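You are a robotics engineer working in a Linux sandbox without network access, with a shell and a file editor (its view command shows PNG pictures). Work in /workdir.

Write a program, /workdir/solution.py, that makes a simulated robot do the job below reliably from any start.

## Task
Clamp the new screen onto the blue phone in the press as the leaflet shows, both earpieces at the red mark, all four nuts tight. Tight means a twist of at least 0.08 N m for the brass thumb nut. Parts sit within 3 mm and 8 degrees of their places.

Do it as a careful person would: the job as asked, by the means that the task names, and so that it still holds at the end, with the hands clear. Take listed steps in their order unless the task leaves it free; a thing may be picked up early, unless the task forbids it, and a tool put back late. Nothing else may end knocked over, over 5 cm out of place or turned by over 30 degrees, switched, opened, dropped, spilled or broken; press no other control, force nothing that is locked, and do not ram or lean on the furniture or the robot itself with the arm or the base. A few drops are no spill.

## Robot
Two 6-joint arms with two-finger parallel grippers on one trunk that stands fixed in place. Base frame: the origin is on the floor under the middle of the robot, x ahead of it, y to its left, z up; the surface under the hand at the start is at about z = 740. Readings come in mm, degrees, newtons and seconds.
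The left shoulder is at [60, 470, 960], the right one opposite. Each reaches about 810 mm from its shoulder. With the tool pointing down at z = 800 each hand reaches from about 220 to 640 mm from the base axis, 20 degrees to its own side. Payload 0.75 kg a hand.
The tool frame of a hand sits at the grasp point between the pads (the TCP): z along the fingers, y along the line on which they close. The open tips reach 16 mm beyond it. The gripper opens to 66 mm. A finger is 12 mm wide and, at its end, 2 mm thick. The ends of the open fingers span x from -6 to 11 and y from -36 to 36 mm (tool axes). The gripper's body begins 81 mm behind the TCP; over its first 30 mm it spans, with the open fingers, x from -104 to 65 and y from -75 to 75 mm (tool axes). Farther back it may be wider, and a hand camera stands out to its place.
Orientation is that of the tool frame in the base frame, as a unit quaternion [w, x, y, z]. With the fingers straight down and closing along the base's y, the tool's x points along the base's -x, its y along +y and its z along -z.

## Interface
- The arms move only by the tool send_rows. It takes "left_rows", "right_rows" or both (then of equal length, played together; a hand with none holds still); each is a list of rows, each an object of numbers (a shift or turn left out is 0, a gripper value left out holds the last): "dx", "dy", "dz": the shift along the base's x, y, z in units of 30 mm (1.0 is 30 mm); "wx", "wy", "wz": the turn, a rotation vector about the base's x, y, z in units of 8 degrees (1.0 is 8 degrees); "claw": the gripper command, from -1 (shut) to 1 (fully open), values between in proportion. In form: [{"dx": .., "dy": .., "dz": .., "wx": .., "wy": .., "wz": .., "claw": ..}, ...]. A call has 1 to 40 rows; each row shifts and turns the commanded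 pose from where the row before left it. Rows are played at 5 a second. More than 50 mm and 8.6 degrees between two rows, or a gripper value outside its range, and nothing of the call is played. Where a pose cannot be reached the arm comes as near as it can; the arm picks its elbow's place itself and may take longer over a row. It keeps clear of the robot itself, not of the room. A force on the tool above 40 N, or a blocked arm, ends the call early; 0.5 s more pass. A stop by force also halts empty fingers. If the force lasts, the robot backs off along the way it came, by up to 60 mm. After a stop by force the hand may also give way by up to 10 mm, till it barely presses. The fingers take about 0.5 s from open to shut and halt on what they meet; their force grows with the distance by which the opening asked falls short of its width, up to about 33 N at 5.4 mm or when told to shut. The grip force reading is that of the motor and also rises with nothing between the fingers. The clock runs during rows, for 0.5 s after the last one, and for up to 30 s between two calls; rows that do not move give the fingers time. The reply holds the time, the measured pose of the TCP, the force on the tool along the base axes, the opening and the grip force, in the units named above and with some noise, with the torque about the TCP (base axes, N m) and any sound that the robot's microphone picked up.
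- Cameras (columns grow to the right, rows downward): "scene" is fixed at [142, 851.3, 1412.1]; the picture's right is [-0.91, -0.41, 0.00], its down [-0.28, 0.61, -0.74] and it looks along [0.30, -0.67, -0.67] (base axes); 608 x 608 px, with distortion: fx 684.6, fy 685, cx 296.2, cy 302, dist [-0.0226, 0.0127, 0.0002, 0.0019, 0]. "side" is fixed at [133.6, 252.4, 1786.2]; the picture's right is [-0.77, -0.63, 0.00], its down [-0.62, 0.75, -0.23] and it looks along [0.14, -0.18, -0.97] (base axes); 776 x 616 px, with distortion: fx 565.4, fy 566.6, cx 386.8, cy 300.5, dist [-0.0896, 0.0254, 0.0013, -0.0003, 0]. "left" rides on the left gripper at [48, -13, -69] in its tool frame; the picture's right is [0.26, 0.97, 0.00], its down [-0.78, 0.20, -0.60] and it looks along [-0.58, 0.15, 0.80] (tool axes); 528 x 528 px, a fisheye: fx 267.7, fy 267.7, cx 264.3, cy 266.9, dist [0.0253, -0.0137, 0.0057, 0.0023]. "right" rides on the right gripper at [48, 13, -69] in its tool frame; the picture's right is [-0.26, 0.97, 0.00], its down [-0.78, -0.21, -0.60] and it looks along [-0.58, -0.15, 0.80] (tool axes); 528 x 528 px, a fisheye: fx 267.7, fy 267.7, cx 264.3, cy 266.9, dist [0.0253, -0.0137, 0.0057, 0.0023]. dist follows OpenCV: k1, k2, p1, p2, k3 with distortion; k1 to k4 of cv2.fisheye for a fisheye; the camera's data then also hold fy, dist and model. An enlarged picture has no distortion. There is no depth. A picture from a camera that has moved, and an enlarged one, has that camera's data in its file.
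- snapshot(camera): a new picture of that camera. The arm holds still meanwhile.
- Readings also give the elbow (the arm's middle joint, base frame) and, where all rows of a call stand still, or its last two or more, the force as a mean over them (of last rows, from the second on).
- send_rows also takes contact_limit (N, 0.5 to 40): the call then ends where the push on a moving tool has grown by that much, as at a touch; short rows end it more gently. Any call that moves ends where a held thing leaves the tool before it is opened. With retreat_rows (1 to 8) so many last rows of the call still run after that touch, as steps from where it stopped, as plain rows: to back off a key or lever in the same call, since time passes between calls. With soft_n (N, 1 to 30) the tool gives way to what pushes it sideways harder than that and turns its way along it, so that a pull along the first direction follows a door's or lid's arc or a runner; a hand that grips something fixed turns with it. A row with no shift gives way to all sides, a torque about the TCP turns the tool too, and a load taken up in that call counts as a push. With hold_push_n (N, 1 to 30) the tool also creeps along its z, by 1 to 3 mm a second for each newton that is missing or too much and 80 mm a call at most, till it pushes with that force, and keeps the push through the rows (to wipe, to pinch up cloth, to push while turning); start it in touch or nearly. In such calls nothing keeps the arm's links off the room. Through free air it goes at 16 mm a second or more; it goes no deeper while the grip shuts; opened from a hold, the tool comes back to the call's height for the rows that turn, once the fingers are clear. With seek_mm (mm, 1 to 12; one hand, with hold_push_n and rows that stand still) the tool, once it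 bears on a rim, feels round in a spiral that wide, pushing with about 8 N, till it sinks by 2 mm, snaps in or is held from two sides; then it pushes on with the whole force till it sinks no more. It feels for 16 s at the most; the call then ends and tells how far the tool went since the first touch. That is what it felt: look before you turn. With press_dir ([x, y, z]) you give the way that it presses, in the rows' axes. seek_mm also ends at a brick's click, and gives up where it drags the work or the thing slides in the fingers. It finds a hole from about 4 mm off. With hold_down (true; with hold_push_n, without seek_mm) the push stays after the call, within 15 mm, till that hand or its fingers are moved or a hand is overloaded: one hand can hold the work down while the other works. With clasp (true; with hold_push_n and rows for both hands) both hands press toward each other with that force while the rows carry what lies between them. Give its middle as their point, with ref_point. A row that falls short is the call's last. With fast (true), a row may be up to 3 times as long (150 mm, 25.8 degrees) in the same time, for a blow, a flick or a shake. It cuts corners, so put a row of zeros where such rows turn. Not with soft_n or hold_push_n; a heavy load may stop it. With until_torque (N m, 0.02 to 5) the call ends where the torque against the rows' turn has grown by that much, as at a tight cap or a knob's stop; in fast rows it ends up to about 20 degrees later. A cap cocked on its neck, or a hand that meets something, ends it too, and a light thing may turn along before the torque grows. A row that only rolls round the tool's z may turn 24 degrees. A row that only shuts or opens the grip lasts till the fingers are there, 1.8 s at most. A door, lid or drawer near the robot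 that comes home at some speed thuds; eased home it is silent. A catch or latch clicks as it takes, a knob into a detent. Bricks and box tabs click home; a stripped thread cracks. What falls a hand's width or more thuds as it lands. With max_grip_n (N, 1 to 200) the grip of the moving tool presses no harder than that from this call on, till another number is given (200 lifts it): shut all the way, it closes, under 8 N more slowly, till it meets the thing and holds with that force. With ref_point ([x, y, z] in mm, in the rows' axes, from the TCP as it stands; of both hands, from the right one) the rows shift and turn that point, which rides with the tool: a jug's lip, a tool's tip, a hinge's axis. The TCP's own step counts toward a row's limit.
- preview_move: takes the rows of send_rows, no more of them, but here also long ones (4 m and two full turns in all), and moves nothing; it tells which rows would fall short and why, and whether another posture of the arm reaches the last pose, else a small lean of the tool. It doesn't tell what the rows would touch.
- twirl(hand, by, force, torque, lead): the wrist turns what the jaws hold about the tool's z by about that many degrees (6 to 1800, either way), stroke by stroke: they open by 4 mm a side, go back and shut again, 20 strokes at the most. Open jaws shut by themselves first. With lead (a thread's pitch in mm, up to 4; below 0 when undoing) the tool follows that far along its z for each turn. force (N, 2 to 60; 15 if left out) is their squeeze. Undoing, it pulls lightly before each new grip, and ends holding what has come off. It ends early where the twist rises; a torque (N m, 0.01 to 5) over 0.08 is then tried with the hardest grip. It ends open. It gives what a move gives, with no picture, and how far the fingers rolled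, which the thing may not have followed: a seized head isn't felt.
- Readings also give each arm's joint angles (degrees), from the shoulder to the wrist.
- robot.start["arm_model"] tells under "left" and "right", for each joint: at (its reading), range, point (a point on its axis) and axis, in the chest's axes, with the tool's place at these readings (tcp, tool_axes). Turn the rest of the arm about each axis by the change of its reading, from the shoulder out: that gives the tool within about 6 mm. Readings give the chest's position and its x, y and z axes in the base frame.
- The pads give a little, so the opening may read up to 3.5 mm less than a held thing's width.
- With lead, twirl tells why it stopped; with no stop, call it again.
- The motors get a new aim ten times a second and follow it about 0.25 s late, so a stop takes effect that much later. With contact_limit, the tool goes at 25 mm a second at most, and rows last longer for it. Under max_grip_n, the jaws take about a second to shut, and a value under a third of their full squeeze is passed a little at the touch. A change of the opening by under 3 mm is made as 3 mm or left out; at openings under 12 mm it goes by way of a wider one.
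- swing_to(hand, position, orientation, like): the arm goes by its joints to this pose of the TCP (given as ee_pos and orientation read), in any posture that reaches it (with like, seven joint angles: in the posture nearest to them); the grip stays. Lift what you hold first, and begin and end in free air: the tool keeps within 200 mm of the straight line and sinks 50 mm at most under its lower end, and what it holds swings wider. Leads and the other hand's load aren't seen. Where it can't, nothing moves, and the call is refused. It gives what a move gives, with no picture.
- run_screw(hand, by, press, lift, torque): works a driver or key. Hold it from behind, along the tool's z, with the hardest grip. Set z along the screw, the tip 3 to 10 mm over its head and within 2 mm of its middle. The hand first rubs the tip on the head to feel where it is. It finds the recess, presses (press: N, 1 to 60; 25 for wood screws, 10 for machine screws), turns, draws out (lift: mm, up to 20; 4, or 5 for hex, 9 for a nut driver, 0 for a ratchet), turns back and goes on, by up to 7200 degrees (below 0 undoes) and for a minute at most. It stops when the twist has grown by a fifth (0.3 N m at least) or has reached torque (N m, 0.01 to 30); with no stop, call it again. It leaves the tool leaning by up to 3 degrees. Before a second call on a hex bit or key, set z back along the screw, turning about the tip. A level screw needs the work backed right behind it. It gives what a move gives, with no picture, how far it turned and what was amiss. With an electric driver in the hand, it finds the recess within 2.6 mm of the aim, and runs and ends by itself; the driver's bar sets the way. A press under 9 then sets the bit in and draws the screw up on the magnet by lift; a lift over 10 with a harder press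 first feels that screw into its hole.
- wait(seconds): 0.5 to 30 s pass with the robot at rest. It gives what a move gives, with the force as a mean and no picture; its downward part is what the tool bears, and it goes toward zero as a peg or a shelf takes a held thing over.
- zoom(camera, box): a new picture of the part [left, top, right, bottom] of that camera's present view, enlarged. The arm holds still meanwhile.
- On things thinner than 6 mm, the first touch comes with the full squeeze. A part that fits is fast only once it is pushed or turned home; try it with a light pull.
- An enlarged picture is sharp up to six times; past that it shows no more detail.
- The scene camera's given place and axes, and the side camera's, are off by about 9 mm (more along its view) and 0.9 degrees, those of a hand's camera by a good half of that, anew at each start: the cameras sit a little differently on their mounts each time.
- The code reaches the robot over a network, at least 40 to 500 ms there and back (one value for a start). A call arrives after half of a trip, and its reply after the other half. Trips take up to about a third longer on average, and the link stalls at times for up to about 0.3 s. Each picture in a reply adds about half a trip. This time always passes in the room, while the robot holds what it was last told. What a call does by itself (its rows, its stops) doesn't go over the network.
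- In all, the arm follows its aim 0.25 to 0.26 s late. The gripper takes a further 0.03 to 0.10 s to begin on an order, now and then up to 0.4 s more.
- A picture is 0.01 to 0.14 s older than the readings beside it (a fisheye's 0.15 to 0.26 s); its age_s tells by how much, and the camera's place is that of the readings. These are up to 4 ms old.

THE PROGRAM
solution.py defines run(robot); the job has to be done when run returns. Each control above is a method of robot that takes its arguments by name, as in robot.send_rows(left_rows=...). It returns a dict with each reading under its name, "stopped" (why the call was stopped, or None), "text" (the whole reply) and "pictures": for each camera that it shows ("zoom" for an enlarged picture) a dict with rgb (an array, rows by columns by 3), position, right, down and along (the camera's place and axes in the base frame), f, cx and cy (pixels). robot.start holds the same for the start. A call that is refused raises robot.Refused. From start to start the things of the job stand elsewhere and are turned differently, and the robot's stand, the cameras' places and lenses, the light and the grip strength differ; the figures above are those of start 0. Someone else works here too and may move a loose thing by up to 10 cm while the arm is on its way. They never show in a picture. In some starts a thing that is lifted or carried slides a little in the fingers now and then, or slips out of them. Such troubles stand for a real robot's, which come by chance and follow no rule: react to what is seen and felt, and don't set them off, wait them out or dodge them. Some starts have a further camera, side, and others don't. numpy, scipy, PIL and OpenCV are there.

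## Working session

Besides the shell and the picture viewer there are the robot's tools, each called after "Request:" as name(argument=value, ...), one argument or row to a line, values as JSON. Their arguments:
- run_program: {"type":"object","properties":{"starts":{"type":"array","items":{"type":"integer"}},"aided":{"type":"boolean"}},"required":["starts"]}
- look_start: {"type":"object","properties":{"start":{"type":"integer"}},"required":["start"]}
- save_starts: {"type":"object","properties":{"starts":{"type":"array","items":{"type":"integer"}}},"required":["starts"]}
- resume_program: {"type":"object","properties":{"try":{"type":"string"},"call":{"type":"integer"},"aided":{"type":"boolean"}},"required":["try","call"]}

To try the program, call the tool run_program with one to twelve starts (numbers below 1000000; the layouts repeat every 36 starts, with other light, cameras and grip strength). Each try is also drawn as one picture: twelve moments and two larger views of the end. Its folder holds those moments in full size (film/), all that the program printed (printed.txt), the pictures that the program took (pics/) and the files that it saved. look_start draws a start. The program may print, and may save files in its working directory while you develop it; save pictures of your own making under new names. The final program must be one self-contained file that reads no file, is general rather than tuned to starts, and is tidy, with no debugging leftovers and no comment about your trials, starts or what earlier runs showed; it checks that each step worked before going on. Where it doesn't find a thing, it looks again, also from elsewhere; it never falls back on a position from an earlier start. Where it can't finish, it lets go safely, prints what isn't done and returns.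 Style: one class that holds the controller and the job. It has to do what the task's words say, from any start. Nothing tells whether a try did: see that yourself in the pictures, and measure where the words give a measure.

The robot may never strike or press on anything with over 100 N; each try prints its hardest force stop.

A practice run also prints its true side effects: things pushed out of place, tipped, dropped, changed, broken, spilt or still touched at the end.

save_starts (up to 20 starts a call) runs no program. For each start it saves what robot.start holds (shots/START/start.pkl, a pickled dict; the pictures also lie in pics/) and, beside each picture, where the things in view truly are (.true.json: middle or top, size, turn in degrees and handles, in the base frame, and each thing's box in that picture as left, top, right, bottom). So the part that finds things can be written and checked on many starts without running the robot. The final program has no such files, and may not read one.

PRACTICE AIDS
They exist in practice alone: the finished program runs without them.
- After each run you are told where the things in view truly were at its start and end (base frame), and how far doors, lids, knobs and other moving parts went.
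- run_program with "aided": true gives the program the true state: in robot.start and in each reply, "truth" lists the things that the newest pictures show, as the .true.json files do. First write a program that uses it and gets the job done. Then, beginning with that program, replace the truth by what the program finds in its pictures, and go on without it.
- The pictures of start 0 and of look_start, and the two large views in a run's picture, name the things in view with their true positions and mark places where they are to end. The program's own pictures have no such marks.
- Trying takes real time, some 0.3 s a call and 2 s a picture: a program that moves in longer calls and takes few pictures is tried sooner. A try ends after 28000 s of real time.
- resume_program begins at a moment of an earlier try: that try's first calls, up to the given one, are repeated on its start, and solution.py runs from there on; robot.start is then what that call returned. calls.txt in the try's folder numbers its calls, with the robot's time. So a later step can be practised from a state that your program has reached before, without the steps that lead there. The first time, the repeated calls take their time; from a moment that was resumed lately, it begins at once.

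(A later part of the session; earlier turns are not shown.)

View /tmp/a.png

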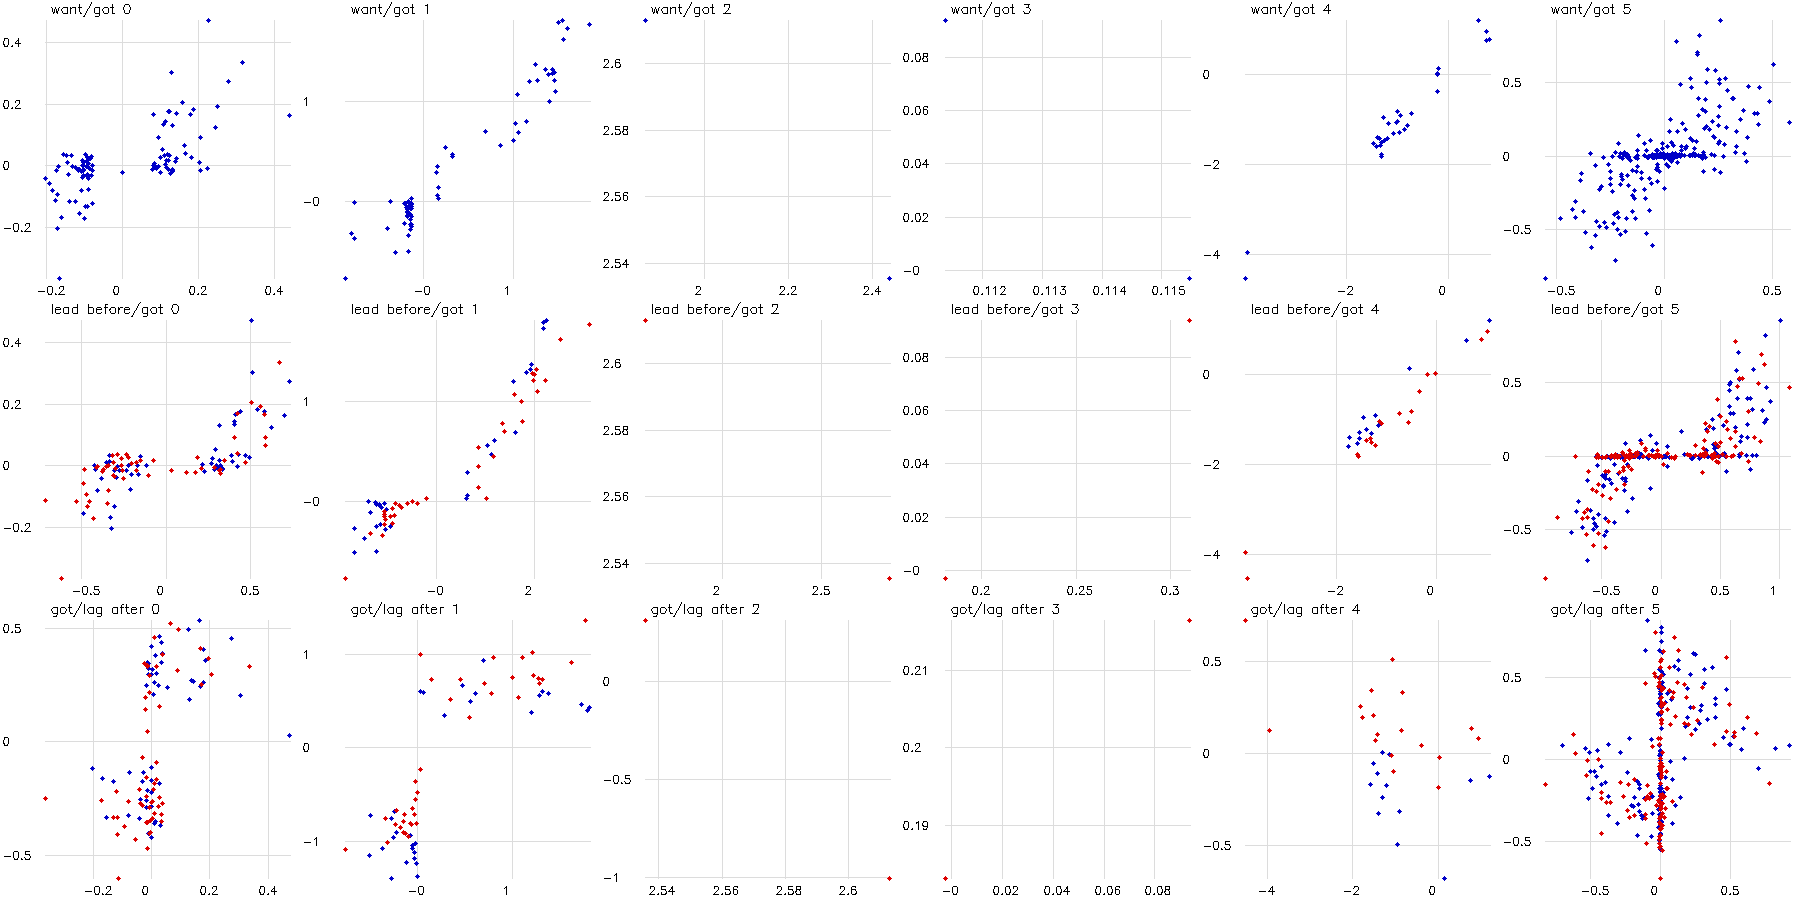

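```bash
cd /workdir; ls; ls src dev runs; cat src/a_head.py
```

```text
dev
pics
runs
shots
solution.py
src
start0
dev:
__pycache__
build.py
core.py
geo.py
job.py
lay.py
lib0.py
p2.py
p3.py
plot.py
shapes.py
sheet.py
viz.py

runs:
002_start0
003_start0
004_start0
005_start10
005_start12
006_start10
007_start10
008_start0
009_start10

src:
a_head.py
b_control.py
"""Clamp a new screen onto a phone in a screen press, with two arms and their hand cameras.

Lengths are in mm and angles in degrees; poses are 4 x 4 matrices in the base frame unless
said otherwise. A part's frame lies in the middle of its underside, the press's in the middle
of its top face, with x toward the red mark.
"""
from itertools import product
from types import SimpleNamespace as Record

import cv2
import numpy as np
from scipy.optimize import least_squares
from scipy.spatial import ConvexHull
from scipy.spatial.transform import Rotation


class Trouble(Exception):
    """A step has not worked."""


# ---------------------------------------------------------------------- rigid motions

def turn(x=0.0, y=0.0, z=0.0):
    """The pose that turns by this rotation vector."""
    pose = np.eye(4)
    pose[:3, :3] = cv2.Rodrigues(np.radians([x, y, z]))[0]
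    return pose


def shift(x=0.0, y=0.0, z=0.0):
    pose = np.eye(4)
    pose[:3, 3] = x, y, z
    return pose


def inv(pose):
    back = np.eye(4)
    back[:3, :3] = pose[:3, :3].T
    back[:3, 3] = -pose[:3, :3].T @ pose[:3, 3]
    return back


def carry(pose, points):
    return np.asarray(points, float) @ pose[:3, :3].T + pose[:3, 3]


def twist(pose):
    """Shift and rotation vector of a pose."""
    return np.r_[pose[:3, 3], Rotation.from_matrix(pose[:3, :3]).as_rotvec(degrees=True)]


def untwist(vector):
    return shift(*vector[:3]) @ turn(*vector[3:])


def gap(start, end):
    """Shift and turn along the base axes that take one pose to another."""
    return np.r_[end[:3, 3] - start[:3, 3], twist(end @ inv(start))[3:]]


def unit(vector):
    return vector / np.maximum(np.linalg.norm(vector, axis=-1, keepdims=True), 1e-9)


def heading(pose):
    return np.degrees(np.arctan2(pose[1, 0], pose[0, 0]))


def tilt(pose):
    return np.degrees(np.arccos(np.clip(pose[2, 2], -1, 1)))


def level(x, y, z, yaw=0.0):
    return shift(x, y, z) @ turn(z=yaw)


def apart(a, b):
    """Distance between two poses, seen from above."""
    return np.hypot(*(a[:2, 3] - b[:2, 3]))


def wrap(angle, period=360):
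    return (angle + period / 2) % period - period / 2


# ---------------------------------------------------------------------- shapes

BRIGHT = np.array([1.0, 1, 1]) / 3
DARK = -BRIGHT
STEEL = BRIGHT.copy()
RED = np.array([1.0, -1, 0])
GREEN = np.array([-0.5, 1, -0.5])
BLUE = np.array([-1.0, 0, 1])
WARM = -BLUE
YELLOW = np.array([0.5, 0.5, -1])
SILVER = 0.6 * BRIGHT + BLUE


def rect(hx, hy, radius=0.0, at=(0, 0)):
    if not radius:
        return np.array([(hx, hy), (-hx, hy), (-hx, -hy), (hx, -hy)], float) + at
    arc = np.radians(np.linspace(0, 90, 6))
    return np.vstack([corner + radius * np.c_[np.cos(arc + k * np.pi / 2), np.sin(arc + k * np.pi / 2)]
                      for k, corner in enumerate(rect(hx - radius, hy - radius))]) + at


def box(x0, x1, y0, y1):
    return rect((x1 - x0) / 2, (y1 - y0) / 2, at=((x0 + x1) / 2, (y0 + y1) / 2))


def disc(radius, at=(0, 0), count=20):
    arc = np.arange(count) * 2 * np.pi / count
    return radius * np.c_[np.cos(arc), np.sin(arc)] + at


def layers(*rings):
    return np.vstack([np.c_[ring, np.full(len(ring), z)] for ring, z in rings])


def prism(ring, bottom, top):
    return layers((ring, bottom), (ring, top))


def solid(points, tint=None, weight=1.0, floor=-1e9, step=2.0, opaque=True):
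    """A convex body. Its tint is how it stands out in a picture; its outline counts above floor."""
    hull = ConvexHull(points)
    edges = [(*np.delete(face, k), f, g) for f, face in enumerate(hull.simplices)
             for k, g in enumerate(hull.neighbors[f]) if f < g]
    return Record(points=points, middle=points.mean(0), faces=hull.equations, edges=np.array(edges),
                  planes=np.unique(hull.equations.round(6), axis=0),
                  tint=tint, weight=weight, floor=floor, step=step, opaque=opaque)


def mark(ring, z, tint, weight=1.0, step=2.0):
    """A patch of colour or the mouth of a hole."""
    return solid(prism(ring, z, z + 0.02), tint, weight, step=step, opaque=False)


def silhouette(body, eye):
    """Points on a body's outline as seen from eye, with the directions along it and out of it."""
    front = body.faces[:, :3] @ eye + body.faces[:, 3] > 0
    edges = body.edges[front[body.edges[:, 2]] != front[body.edges[:, 3]]]
    a, b = body.points[edges[:, 0]], body.points[edges[:, 1]]
    ends = np.cumsum(np.linalg.norm(b - a, axis=1))
    run = np.arange(body.step / 2, ends[-1] if len(ends) else 0, body.step)
    k = np.searchsorted(ends, run)
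    along = unit(b - a)[k]
    points = b[k] - along * (ends[k] - run)[:, None]
    out = unit(np.cross(along, points - eye))
    out *= np.sign(((points - body.middle) * out).sum(1))[:, None]
    keep = points[:, 2] > body.floor
    return points[keep], along[keep], out[keep]


def pierced(body, eye, points, reach=1.0):
    """Which sight lines from eye to the points meet the body."""
    start = body.planes[:, :3] @ eye + body.planes[:, 3]
    rate = (points - eye) @ body.planes[:, :3].T
    share = -start / np.where(np.abs(rate) < 1e-9, 1e-9, rate)
    enter = np.where(rate < 0, share, 0).max(1)
    leave = np.where(rate >= 0, share, reach).min(1)
    return enter < np.minimum(leave, reach)


def outline(shape, pose, others=()):
    """The visible outline of a shape at a pose in the camera's frame, among other shapes."""
    eye = inv(pose)[:3, 3]
    parts = [(k, *silhouette(body, eye)) for k, body in enumerate(shape) if body.tint is not None]
    owner = np.concatenate([np.full(len(part[1]), part[0]) for part in parts])
    points, along, out = (np.vstack([part[i] for part in parts]) for i in (1, 2, 3))
    hidden = np.zeros(len(points), bool)
    for k, body in enumerate(shape):
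        if body.opaque:
            hit = pierced(body, eye, points + 0.05 * out, 0.998)
            alike = np.array([other.tint is body.tint for other in shape])[owner] & (owner != k)
            for side in (0.05, 1.0) if alike.any() else ():
                hit |= alike & pierced(body, eye, points + side * out, 9.0)
            hidden |= hit & (owner != k)
    for other, where in others:
        across = inv(where) @ pose
        for body, side in product(other, (-1.0, 1.5)):
            if body.opaque:
                hidden |= pierced(body, carry(across, eye), carry(across, points + side * out), 0.995)
    owner = owner[~hidden]
    tints = np.array([np.zeros(3) if body.tint is None else body.tint for body in shape])
    return Record(points=points[~hidden], along=along[~hidden], out=out[~hidden], owner=owner,
                  tint=tints[owner], weight=np.array([body.weight for body in shape])[owner])


# ---------------------------------------------------------------------- pictures

def project(pic, points):
    """Pixels of points in the camera's frame, for a fisheye picture or an enlarged one."""
    x, y, z = np.moveaxis(points, -1, 0)
    if pic.get('model') == 'fisheye':
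        radius = np.hypot(x, y)
        angle = np.arctan2(radius, z)
        gain = angle * np.polyval(np.r_[pic['dist'][::-1], 1], angle * angle) / np.maximum(radius, 1e-9)
    else:
        gain = 1 / np.maximum(z, 1e-3)
    return np.stack([pic['cx'] + pic['f'] * gain * x, pic['cy'] + pic.get('fy', pic['f']) * gain * y], -1) - 0.5


def in_picture(pic, pixels, margin=4):
    rows, columns = pic['rgb'].shape[:2]
    inside = ((pixels > margin) & (pixels < [columns - 1 - margin, rows - 1 - margin])).all(-1)
    if pic.get('model') == 'fisheye':
        inside &= np.hypot(pixels[..., 0] - pic['cx'], pixels[..., 1] - pic['cy']) < 1.1 * pic['f'] - margin
    return inside


def sample(image, pixels):
    pixels = np.clip(pixels, -9, 9999).astype(np.float32)
    return cv2.remap(image, pixels[..., 0], pixels[..., 1], cv2.INTER_LINEAR, borderMode=cv2.BORDER_REPLICATE)


def balance(pic, cast):
    """Add the picture's image in which the table is about 1 in every colour."""
    image = cv2.GaussianBlur(pic['rgb'].astype(np.float32), (0, 0), 0.7) / np.float32(cast)
    pic['image'] = image / max(np.percentile(image[::4, ::4].mean(2), 75), 60)
    return pic


def find_edges(pic, rim, pose, span):
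    """For each point of an outline, the nearest edge of the right tint within span."""
    def pixels(points):
        return project(pic, carry(pose, points))

    centre = pixels(rim.points)
    slope = np.stack([pixels(rim.points + 0.01 * axis) - centre for axis in np.eye(3)], -1) / 0.01
    tangent = unit(np.einsum('nij,nj->ni', slope, rim.along))
    normal = tangent[:, ::-1] * [1, -1]
    lever = np.einsum('ni,nij->nj', normal, slope)
    scale = (lever * rim.out).sum(1)
    normal, lever, scale = normal * np.sign(scale)[:, None], lever * np.sign(scale)[:, None], np.abs(scale)
    reach = np.clip(span * scale, 2.0, 45.0)[:, None]
    run = np.arange(-np.ceil(reach.max()) - 2, np.ceil(reach.max()) + 2.1, 0.5)
    line = centre[:, None] + normal[:, None] * run[:, None]
    profile = sum(np.einsum('nsc,nc->ns', sample(pic['image'], line + side * tangent[:, None]), rim.tint)
                  for side in (-1, 0, 1)) / 3
    fall = np.zeros_like(profile)
    fall[:, 2:-2] = profile[:, :-4] - profile[:, 4:]
    peak = (fall >= np.roll(fall, 1, 1)) & (fall > np.roll(fall, -1, 1)) & in_picture(pic, line)
    merit = fall * peak * (1 - 0.7 * (run / reach) ** 2) * (np.abs(run) <= reach)
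    n, k = np.arange(len(merit)), np.clip(merit.argmax(1), 3, len(run) - 4)
    before, top, after = fall[n, k - 1], fall[n, k], fall[n, k + 1]
    miss = run[k] + 0.25 * np.clip((before - after) / np.minimum(before - 2 * top + after, -1e-6), -1, 1)
    seen = in_picture(pic, centre)
    strength = np.clip((merit[n, k] - 0.02) / 0.08, 0, 1) * seen
    return miss, np.c_[lever, np.radians(np.cross(rim.points, lever))], scale, strength, seen


def fit(pics, shape, guess, spread, others=(), spans=(3, 2, 1.2, 0.8, 0.6)):
    """Fit a shape's outline to pictures from one place; poses are in the camera's frame.

    spread is how far the guess may be off, along and about the shape's axes.
    """
    prior = np.diag(1 / np.square(spread, dtype=float))
    pose = guess
    for span in spans:
        rim = outline(shape, pose, others)
        if len(rim.points) < 8:
            return Record(pose=guess, info=prior, hits=0.0, share=0.0)
        miss, rows, scale, strength, seen = map(
            np.concatenate, zip(*(find_edges(pic, rim, pose, span) for pic in pics)))
        base = strength * np.tile(rim.weight, len(pics)) / (0.25 + (0.25 * scale) ** 2)
        away, step = twist(inv(guess) @ pose), np.zeros(6)
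        for width in (1.0, 0.7, 0.5, 0.35, 0.35):
            weight = base / (1 + ((miss - rows @ step) / np.maximum(width * span * scale, 0.5)) ** 2) ** 2
            info = (rows.T * weight) @ rows + prior
            step = np.linalg.solve(info, (rows.T * weight) @ miss - prior @ away)
        pose = pose @ untwist(step)
    hits = (strength * (np.abs(miss - rows @ step) < np.maximum(0.9, 0.5 * scale))).sum()
    return Record(pose=pose, info=info, hits=hits / len(pics), share=hits / max(seen.sum(), 1))


# ---------------------------------------------------------------------- the robot

SIDE = {'left': -1, 'right': 1}
SHOULDER = {'left': np.array([60, 470, 960.0]), 'right': np.array([60, -470, 960.0])}
MOUNT = {'left': shift(47.8, -12.7, -69.05) @ turn(-31.12, -23.97, 72.44),
         'right': shift(47.8, 12.7, -69.05) @ turn(-25.67, -33.37, 100.83)}
UPPER_ARM, FOREARM, HAND = np.array([59.55, 0, 300]), 300.0, 199.8
LOWEST = np.array([-120, -60, 27, -120, 12, -171.0])
HIGHEST = np.array([120, 67, 170, 120, 122, 171.0])
FRICTION = np.array([0.24, 0.7, 0.4, 0.22, 0.2, 0.25])
JERK = np.array([0.08, 0.13, 0.18, 0.11, 0.15, 0.12])
DOWN = turn(y=180)
TIP = 16.0
WIDEST = 66.0


def chain(side, joints):
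    """The tool's pose at these joint angles, and its rates of shift and turn for each joint."""
    sign, shoulder = SIDE[side], SHOULDER[side]
    waist = turn(z=sign * joints[0])[:3, :3]
    upper = waist @ turn(y=joints[1])[:3, :3]
    fore = upper @ turn(y=joints[2])[:3, :3]
    rolled = fore @ turn(z=sign * joints[3])[:3, :3]
    pose = np.eye(4)
    pose[:3, :3] = rolled @ (turn(y=joints[4]) @ turn(z=sign * joints[5]))[:3, :3]
    elbow = shoulder + upper @ UPPER_ARM
    wrist = elbow + FOREARM * fore[:, 2]
    pose[:3, 3] = wrist + HAND * pose[:3, 2]
    axes = np.array([sign * waist[:, 2], waist[:, 1], waist[:, 1], sign * fore[:, 2], rolled[:, 1],
                     sign * pose[:3, 2]])
    levers = pose[:3, 3] - [shoulder, shoulder, elbow, wrist, wrist, wrist]
    return pose, np.vstack([np.radians(np.cross(axes, levers)).T, axes.T])


def joints_for(side, pose):
    """Joint angles for a pose of the tool; an elbow angle of 0 says that it is out of reach."""
    wrist = pose[:3, 3] - HAND * pose[:3, 2] - SHOULDER[side]
    upper, span = np.linalg.norm(UPPER_ARM), np.linalg.norm(wrist)
    if span > upper + FOREARM - 0.01:
        return np.zeros(6)
    crank = np.arctan2(UPPER_ARM[0], UPPER_ARM[2])
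    waist, shoulder, elbow = np.degrees([
        np.arctan2(wrist[1], wrist[0]),
        np.arccos(wrist[2] / span) - np.arccos((upper ** 2 + span ** 2 - FOREARM ** 2) / (2 * upper * span)) - crank,
        np.pi - np.arccos((upper ** 2 + FOREARM ** 2 - span ** 2) / (2 * upper * FOREARM)) + crank])
    rest = inv(turn(z=waist) @ turn(y=shoulder + elbow)) @ pose
    swivel, pitch, roll = np.degrees([np.arctan2(rest[1, 2], rest[0, 2]), np.arccos(np.clip(rest[2, 2], -1, 1)),
                                      np.arctan2(rest[2, 1], -rest[2, 0])])
    return np.array([SIDE[side] * waist, shoulder, elbow, SIDE[side] * swivel, pitch, SIDE[side] * roll])


def pointing(direction, yaw=0.0):
    """The tool's orientation when it leans from straight down, turned by yaw, to this direction."""
    axis = np.cross([0, 0, -1], unit(direction))
    return turn(*unit(axis) * np.degrees(np.arccos(-unit(direction)[2]))) @ turn(z=yaw) @ DOWN


def finger_layers(opening, sign):
    """The lower and the upper part of a finger, as their cross sections in the tool's frame."""
    rings = [(box(x0, x1, inner + opening / 2, outer + opening / 2) * [1, sign], z) for x0, x1, inner, outer, z in
             ((-2, 8.5, 0, 2, TIP), (-22.5, 18, 3, 25, -36), (-29, 31, 4, 28, -48), (-31, 31, 5, 29, -64))]
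    return rings[:2], rings[1:]


def finger_shape(opening):
    return [solid(layers(*rings)) for sign in (-1, 1) for rings in finger_layers(opening, sign)]


def hand_points(opening):
    """Points all over the lower side of the fingers, the gripper's body and the camera."""
    points = []
    for sign in (-1, 1):
        lower, upper = finger_layers(opening, sign)
        for (a, za), (b, zb) in zip(lower + upper[1:], lower[1:] + upper[1:]):
            for share in np.linspace(0, 1, int((za - zb) / 3) + 2):
                ring, part = a + share * (b - a), np.linspace(0, 1, 10, endpoint=False)[:, None, None]
                ring = (ring + part * (np.roll(ring, 1, 0) - ring)).reshape(-1, 2)
                points.append(layers((ring, za + share * (zb - za))))
    for x0, x1, width, z in ((-37, 37, 76, -73), (37, 68, 25, -66), (-104, -37, 28, -90)):
        points.append(layers((np.array(list(product(np.linspace(x0, x1, 12), np.linspace(-width, width, 21)))), z)))
    return np.vstack(points)


# ---------------------------------------------------------------------- the job's things

TABLE = 740.0
PRESS_TOP = TABLE + 12
RAIL_TOP = TABLE + 12.5
CORNERS = [(1, -1), (1, 1), (-1, -1), (-1, 1)]
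PEG, PEG_TOP = np.array([70, 37.5]), 14.0
POST, POST_TOP = np.array([30, 44.0]), 52.0
FLAT = rect(61.5, 29, 8.3)


def flat(thickness, tint, *marks):
    return [solid(prism(FLAT, 0, thickness), tint, floor=thickness - 0.5), *marks]


def kind(name, shape, height, width, symmetry, rest=TABLE):
    """A sort of thing: width is what the jaws span, symmetry the turn that leaves it the same."""
    return Record(name=name, shape=shape, height=height, width=width, symmetry=symmetry, rest=rest)


PRESS = kind('press', [
    solid(layers((rect(87, 67, 4), 0), (rect(88, 68, 5), -1), (rect(88, 68, 5), -12)), DARK, floor=-2, step=3),
    mark(rect(6, 12, 2, (78, 0)), 0.2, RED),
    *(solid(layers((rect(3, 3, at=PEG * c), PEG_TOP), (rect(4, 4, at=PEG * c), PEG_TOP - 1)), STEEL, 0.5, step=1)
      for c in CORNERS),
    *(solid(layers((disc(2, POST * c), POST_TOP), (disc(3, POST * c), POST_TOP - 1), (disc(3, POST * c), 0)),
            STEEL, 0.5, floor=32, step=1) for c in CORNERS)], 0, 0, 360, PRESS_TOP)
STOP = kind('corner stop', [
    *(solid(prism(ring, 0, 24), WARM, floor=5, step=1) for ring in (rect(8, 8), box(0, 22, -1, 8), box(-1, 8, 0, 22))),
    mark(rect(4.25, 4.25), 24, BLUE, 0.5, step=1)], 24, 30, 360)
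BAR = kind('clamp bar', [
    solid(prism(rect(56, 10, 3), 0, 10), RED, floor=3),
    *(mark(disc(3.75, (end, 0)), 10, -RED, step=1) for end in (-44, 44))], 10, 20, 180)
NUT = kind('thumb nut', [
    solid(prism(disc(11.7, count=36), 0, 14), YELLOW, floor=4, step=1),
    mark(disc(3.3), 14, DARK, step=0.7)], 14, 23.5, 0)
GREEN_PAD = kind('green pad', flat(3, GREEN), 3, 58, 180, RAIL_TOP)
PHONE = kind('phone', flat(8, BLUE, mark(box(8, 18, -21, 21), 7.6, RED, 0.2)), 8, 58, 360, RAIL_TOP)
BEZEL = kind('bezel', flat(2, BRIGHT, mark(rect(52, 24, 2), 2, DARK, 0.3)), 2, 58, 180, RAIL_TOP)
SCREEN = kind('screen', flat(3, BRIGHT, mark(box(-50.7, 43, -26, 26), 3, DARK, 0.5),
                             mark(rect(1.7, 9, 1.5, (54, 0)), 3, DARK, 0.5, step=1)), 3, 58, 360, RAIL_TOP)
YELLOW_PAD = kind('yellow pad', flat(6, YELLOW), 6, 58, 180, RAIL_TOP)
PLATE = kind('pressure plate', [solid(layers((rect(60.8, 28.3, 7.6), 10), (FLAT, 9.3), (FLAT, 0)), SILVER, floor=9)],
             10, 58, 180, RAIL_TOP)
FLATS = [GREEN_PAD, PHONE, BEZEL, SCREEN, YELLOW_PAD, PLATE]
```

```bash
cd /workdir; cat src/b_control.py; cat solution.py; cat dev/build.py
```

```text
class ScreenJob:
    """Controls the two arms and does the job."""

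    def __init__(self, robot):
        self.robot = robot
        self.now = robot.start
        self.hands = [Record(side=side, aim=None, offsets=np.zeros(6), mount=MOUNT[side], slack=np.zeros(6),
                             cast=None, held=None, hold=None) for side in SIDE]
        self.things = []
        self.press = None
        self.sightings = []

    # ------------------------------------------------------------------ moving

    def joints(self, hand):
        """The true joint angles, from the readings of the joints and of the tool."""
        coarse = np.array(self.now[hand.side + '_joint angles'])[[0, 1, 3, 4, 5, 6]]
        read = shift(*self.now[hand.side + '_ee_pos'])
        read[:3, :3] = Rotation.from_quat(np.roll(self.now[hand.side + '_orientation'], -1)).as_matrix()
        pose, rates = chain(hand.side, coarse)
        finer = np.linalg.lstsq(np.vstack([rates, 1.2 * np.eye(6)]), np.r_[gap(pose, read), np.zeros(6)], rcond=None)
        return coarse + finer[0] + hand.offsets

    def tool(self, hand):
        return chain(hand.side, self.joints(hand))[0]

    def opening(self, hand):
        return self.now[hand.side + '_width']

    def reaches(self, hand, pose, spare=0.0):
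        joints = joints_for(hand.side, pose) - hand.offsets
        return bool((joints > LOWEST + spare).all() and (joints < HIGHEST - spare / 4).all())

    @staticmethod
    def sag(joints):
        """How far the aims of shoulder and elbow must lie from the joints to carry the arm."""
        upper, fore = np.sin(np.radians([joints[1] + 11, joints[1] + joints[2]]))
        return np.array([0, -0.62 * (upper + fore), -0.55 * fore, 0, 0, 0])

    def sync(self, hand):
        """Give the arm a known aim where it stands, in free air."""
        joints = self.joints(hand) - hand.offsets
        hand.aim = joints + self.sag(joints)
        pose = chain(hand.side, hand.aim)[0]
        self.now = self.robot.swing_to(
            hand=hand.side, position=pose[:3, 3].tolist(), like=np.insert(hand.aim, 2, 0).tolist(),
            orientation=np.roll(Rotation.from_matrix(pose[:3, :3]).as_quat(), 1).tolist())

    def play(self, hand, rows, **options):
        for first in range(0, len(rows), 40):
            self.now = self.robot.send_rows(**{hand.side + '_rows': rows[first:first + 40]}, **options)
            if self.now['stopped']:
                hand.aim = self.joints(hand) - hand.offsets
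                raise Trouble(f"the {hand.side} arm was stopped: {self.now['stopped']}")

    def rows_to(self, hand, aim, speed):
        """Rows that take the wrist straight to a new aim."""
        start, end = chain(hand.side, hand.aim)[0], chain(hand.side, aim)[0]
        swing = np.degrees(np.arccos(min(1, start[:3, 2] @ end[:3, 2])))
        count = 1 + int(max(np.linalg.norm(end[:3, 3] - start[:3, 3]) / speed, swing / 8))
        while True:
            poses = [start]
            for share in np.arange(1, count) / count:
                axis = unit(start[:3, 2] + share * (end[:3, 2] - start[:3, 2]))
                wrist = (1 - share) * carry(start, [0, 0, -HAND]) + share * carry(end, [0, 0, -HAND])
                joints = joints_for(hand.side, shift(*wrist + HAND * axis) @ pointing(axis))
                joints[5] = hand.aim[5] + share * (aim[5] - hand.aim[5])
                poses.append(chain(hand.side, joints)[0])
            steps = np.array([gap(a, b) for a, b in zip(poses, poses[1:] + [end])])
            excess = max(np.linalg.norm(steps[:, :3], axis=1).max() / 48, np.linalg.norm(steps[:, 3:], axis=1).max() / 8.4)
            if excess <= 1:
                break
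            count = max(count + 1, int(count * excess))
        hand.aim = aim
        return [dict(zip(('dx', 'dy', 'dz', 'wx', 'wy', 'wz'), (step / [30, 30, 30, 8, 8, 8]).tolist()))
                for step in steps]

    def drive(self, hand, waypoints, speed, free=True, still=0):
        """Move through joint angles, aiming beyond them by what sag and friction take away.

        A joint that is not free keeps its aim, so that friction holds it where it is.
        """
        rows, last = [], self.joints(hand)
        for joints in waypoints:
            way = np.clip((joints - last) / 0.03, -1, 1)
            lead = self.sag(joints) + FRICTION * way
            rows += self.rows_to(hand, np.where(free, joints - hand.offsets + lead + hand.slack, hand.aim), speed)
            last = joints
        self.play(hand, rows + [{}] * still)
        slack = np.clip(hand.aim + hand.offsets - self.joints(hand) - lead, -0.8, 0.8)
        hand.slack += np.where(free, 0.7 * (slack - hand.slack), 0)

    def go(self, hand, *poses, speed=25, still=0):
        if not all(self.reaches(hand, pose, -4) for pose in poses):
            raise Trouble(f'the {hand.side} arm does not reach')
        self.drive(hand, [joints_for(hand.side, pose) for pose in poses], speed, still=still)

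    def nudge(self, hand, goal, point, limits):
        """One correction toward a goal for the frame point on the tool, by the joints that suit it best."""
        joints = self.joints(hand)
        pose, rates = chain(hand.side, joints)
        rates[:3] += np.cross(rates[3:].T, pose[:3, :3] @ point[:3, 3]).T
        rates, miss = rates / limits[:, None], gap(pose @ point, goal) / limits
        best = None
        for free in map(np.array, list(product((False, True), repeat=6))[1:]):
            step = np.zeros(6)
            step[free] = np.linalg.lstsq(np.vstack([rates[:, free], 0.3 * np.eye(free.sum())]),
                                         np.r_[miss, np.zeros(free.sum())], rcond=None)[0]
            cost = np.sum((miss - rates @ step) ** 2) + np.sum((rates * JERK * free) ** 2)
            if best is None or cost < best[0]:
                best = cost, step, free
        self.drive(hand, [joints + best[1]], 10, best[2])

    def settle(self, hand, goal, point=np.eye(4), across=1.0, up=1.0, yaw=0.8, lean=1.0, tries=10):
        """Correct until the frame point on the tool is within these limits of goal; tell whether it is."""
        limits = np.array([across, across, up, lean, lean, yaw])
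        for left in range(tries, -1, -1):
            if np.abs(gap(self.tool(hand) @ point, goal) / limits).max() < 1:
                return True
            if left:
                self.nudge(hand, goal, point, limits)
        return False

    def travel(self, hand, pose, still=0):
        """Go up, across above everything on the table, and down to a pose."""
        def raised(low):
            return shift(z=max(0, height - low[2, 3])) @ low

        here = self.tool(hand)
        height = PRESS_TOP + POST_TOP + TIP + 22
        if hand.held:
            height += 15 + 60 * np.sin(np.radians(max(tilt(here @ DOWN), tilt(pose @ DOWN))))
        route = [self.within_reach(hand, raised(here)), self.within_reach(hand, raised(pose)), pose]
        self.go(hand, *route, speed=25 if hand.held else 40, still=still)

    def within_reach(self, hand, pose):
        """The pose, leaned away from the shoulder about the TCP as far as the arm needs."""
        out = unit((pose[:3, 3] - SHOULDER[hand.side]) * [1, 1, 0])
        for lean in range(0, 61, 2):
            leaned = pose.copy()
            leaned[:3, :3] = turn(*lean * np.cross(out, [0, 0, 1]))[:3, :3] @ pose[:3, :3]
            if self.reaches(hand, leaned):
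                return leaned
        return pose

    def park(self, hand):
        self.travel(hand, shift(300, -360 * SIDE[hand.side], 960) @ DOWN)

    def set_jaws(self, hand, opening):
        self.play(hand, [{'claw': min(1.0, 2 * opening / WIDEST - 1)}] * 2)

    def shut_jaws(self, hand, force):
        self.play(hand, [{'claw': -1.0}] * 3, max_grip_n=force)

import sys,pickle,time; sys.path.insert(0,'/workdir/dev')
from job import *
np.set_printoptions(precision=2,suppress=True,linewidth=220)
def run(robot):
    j=ScreenJob(robot);rng=np.random.default_rng(0);log=[]
    d0=j.drive
    def drive(hand,w,speed,free=True,still=0):
        q0=j.joints(hand);a0=hand.aim.copy();d0(hand,w,speed,free,still);log.append((hand.side,q0,a0,w[-1],free,hand.aim.copy(),j.joints(hand),hand.slack.copy()))
    j.drive=drive
    for h in j.hands: j.sync(h);j.park(h)
    for h in j.hands:
        s=-SIDE[h.side]
        for k in range(8):
            P=level(rng.uniform(330,400),s*rng.uniform(0,250),900,rng.uniform(-40,40))@DOWN;pt=shift(0,0,16)
            j.travel(h,shift(z=25)@P);j.go(h,P);n=len(log);e0=gap(j.tool(h),P)
            ok=j.settle(h,P@pt,pt,0.4,0.7,0.25,0.8,tries=20);print(h.side,'first',e0,ok,len(log)-n,gap(j.tool(h)@pt,P@pt))
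            out=[]
            for dz in (2,4,7,11,16):
                G=shift(z=-dz)@P@pt;j.nudge(h,G,pt,np.array([.4,.4,1,1,1,.3]));out.append(gap(j.tool(h)@pt,G)[[0,1,2,5]])
            print('    ',*out)
        j.park(h)
    pickle.dump(log,open('log.pkl','wb'))
import glob
src=''.join(open(f).read() for f in sorted(glob.glob('/workdir/src/[a-z]_*.py')))
open('/workdir/dev/job.py','w').write(src)
```

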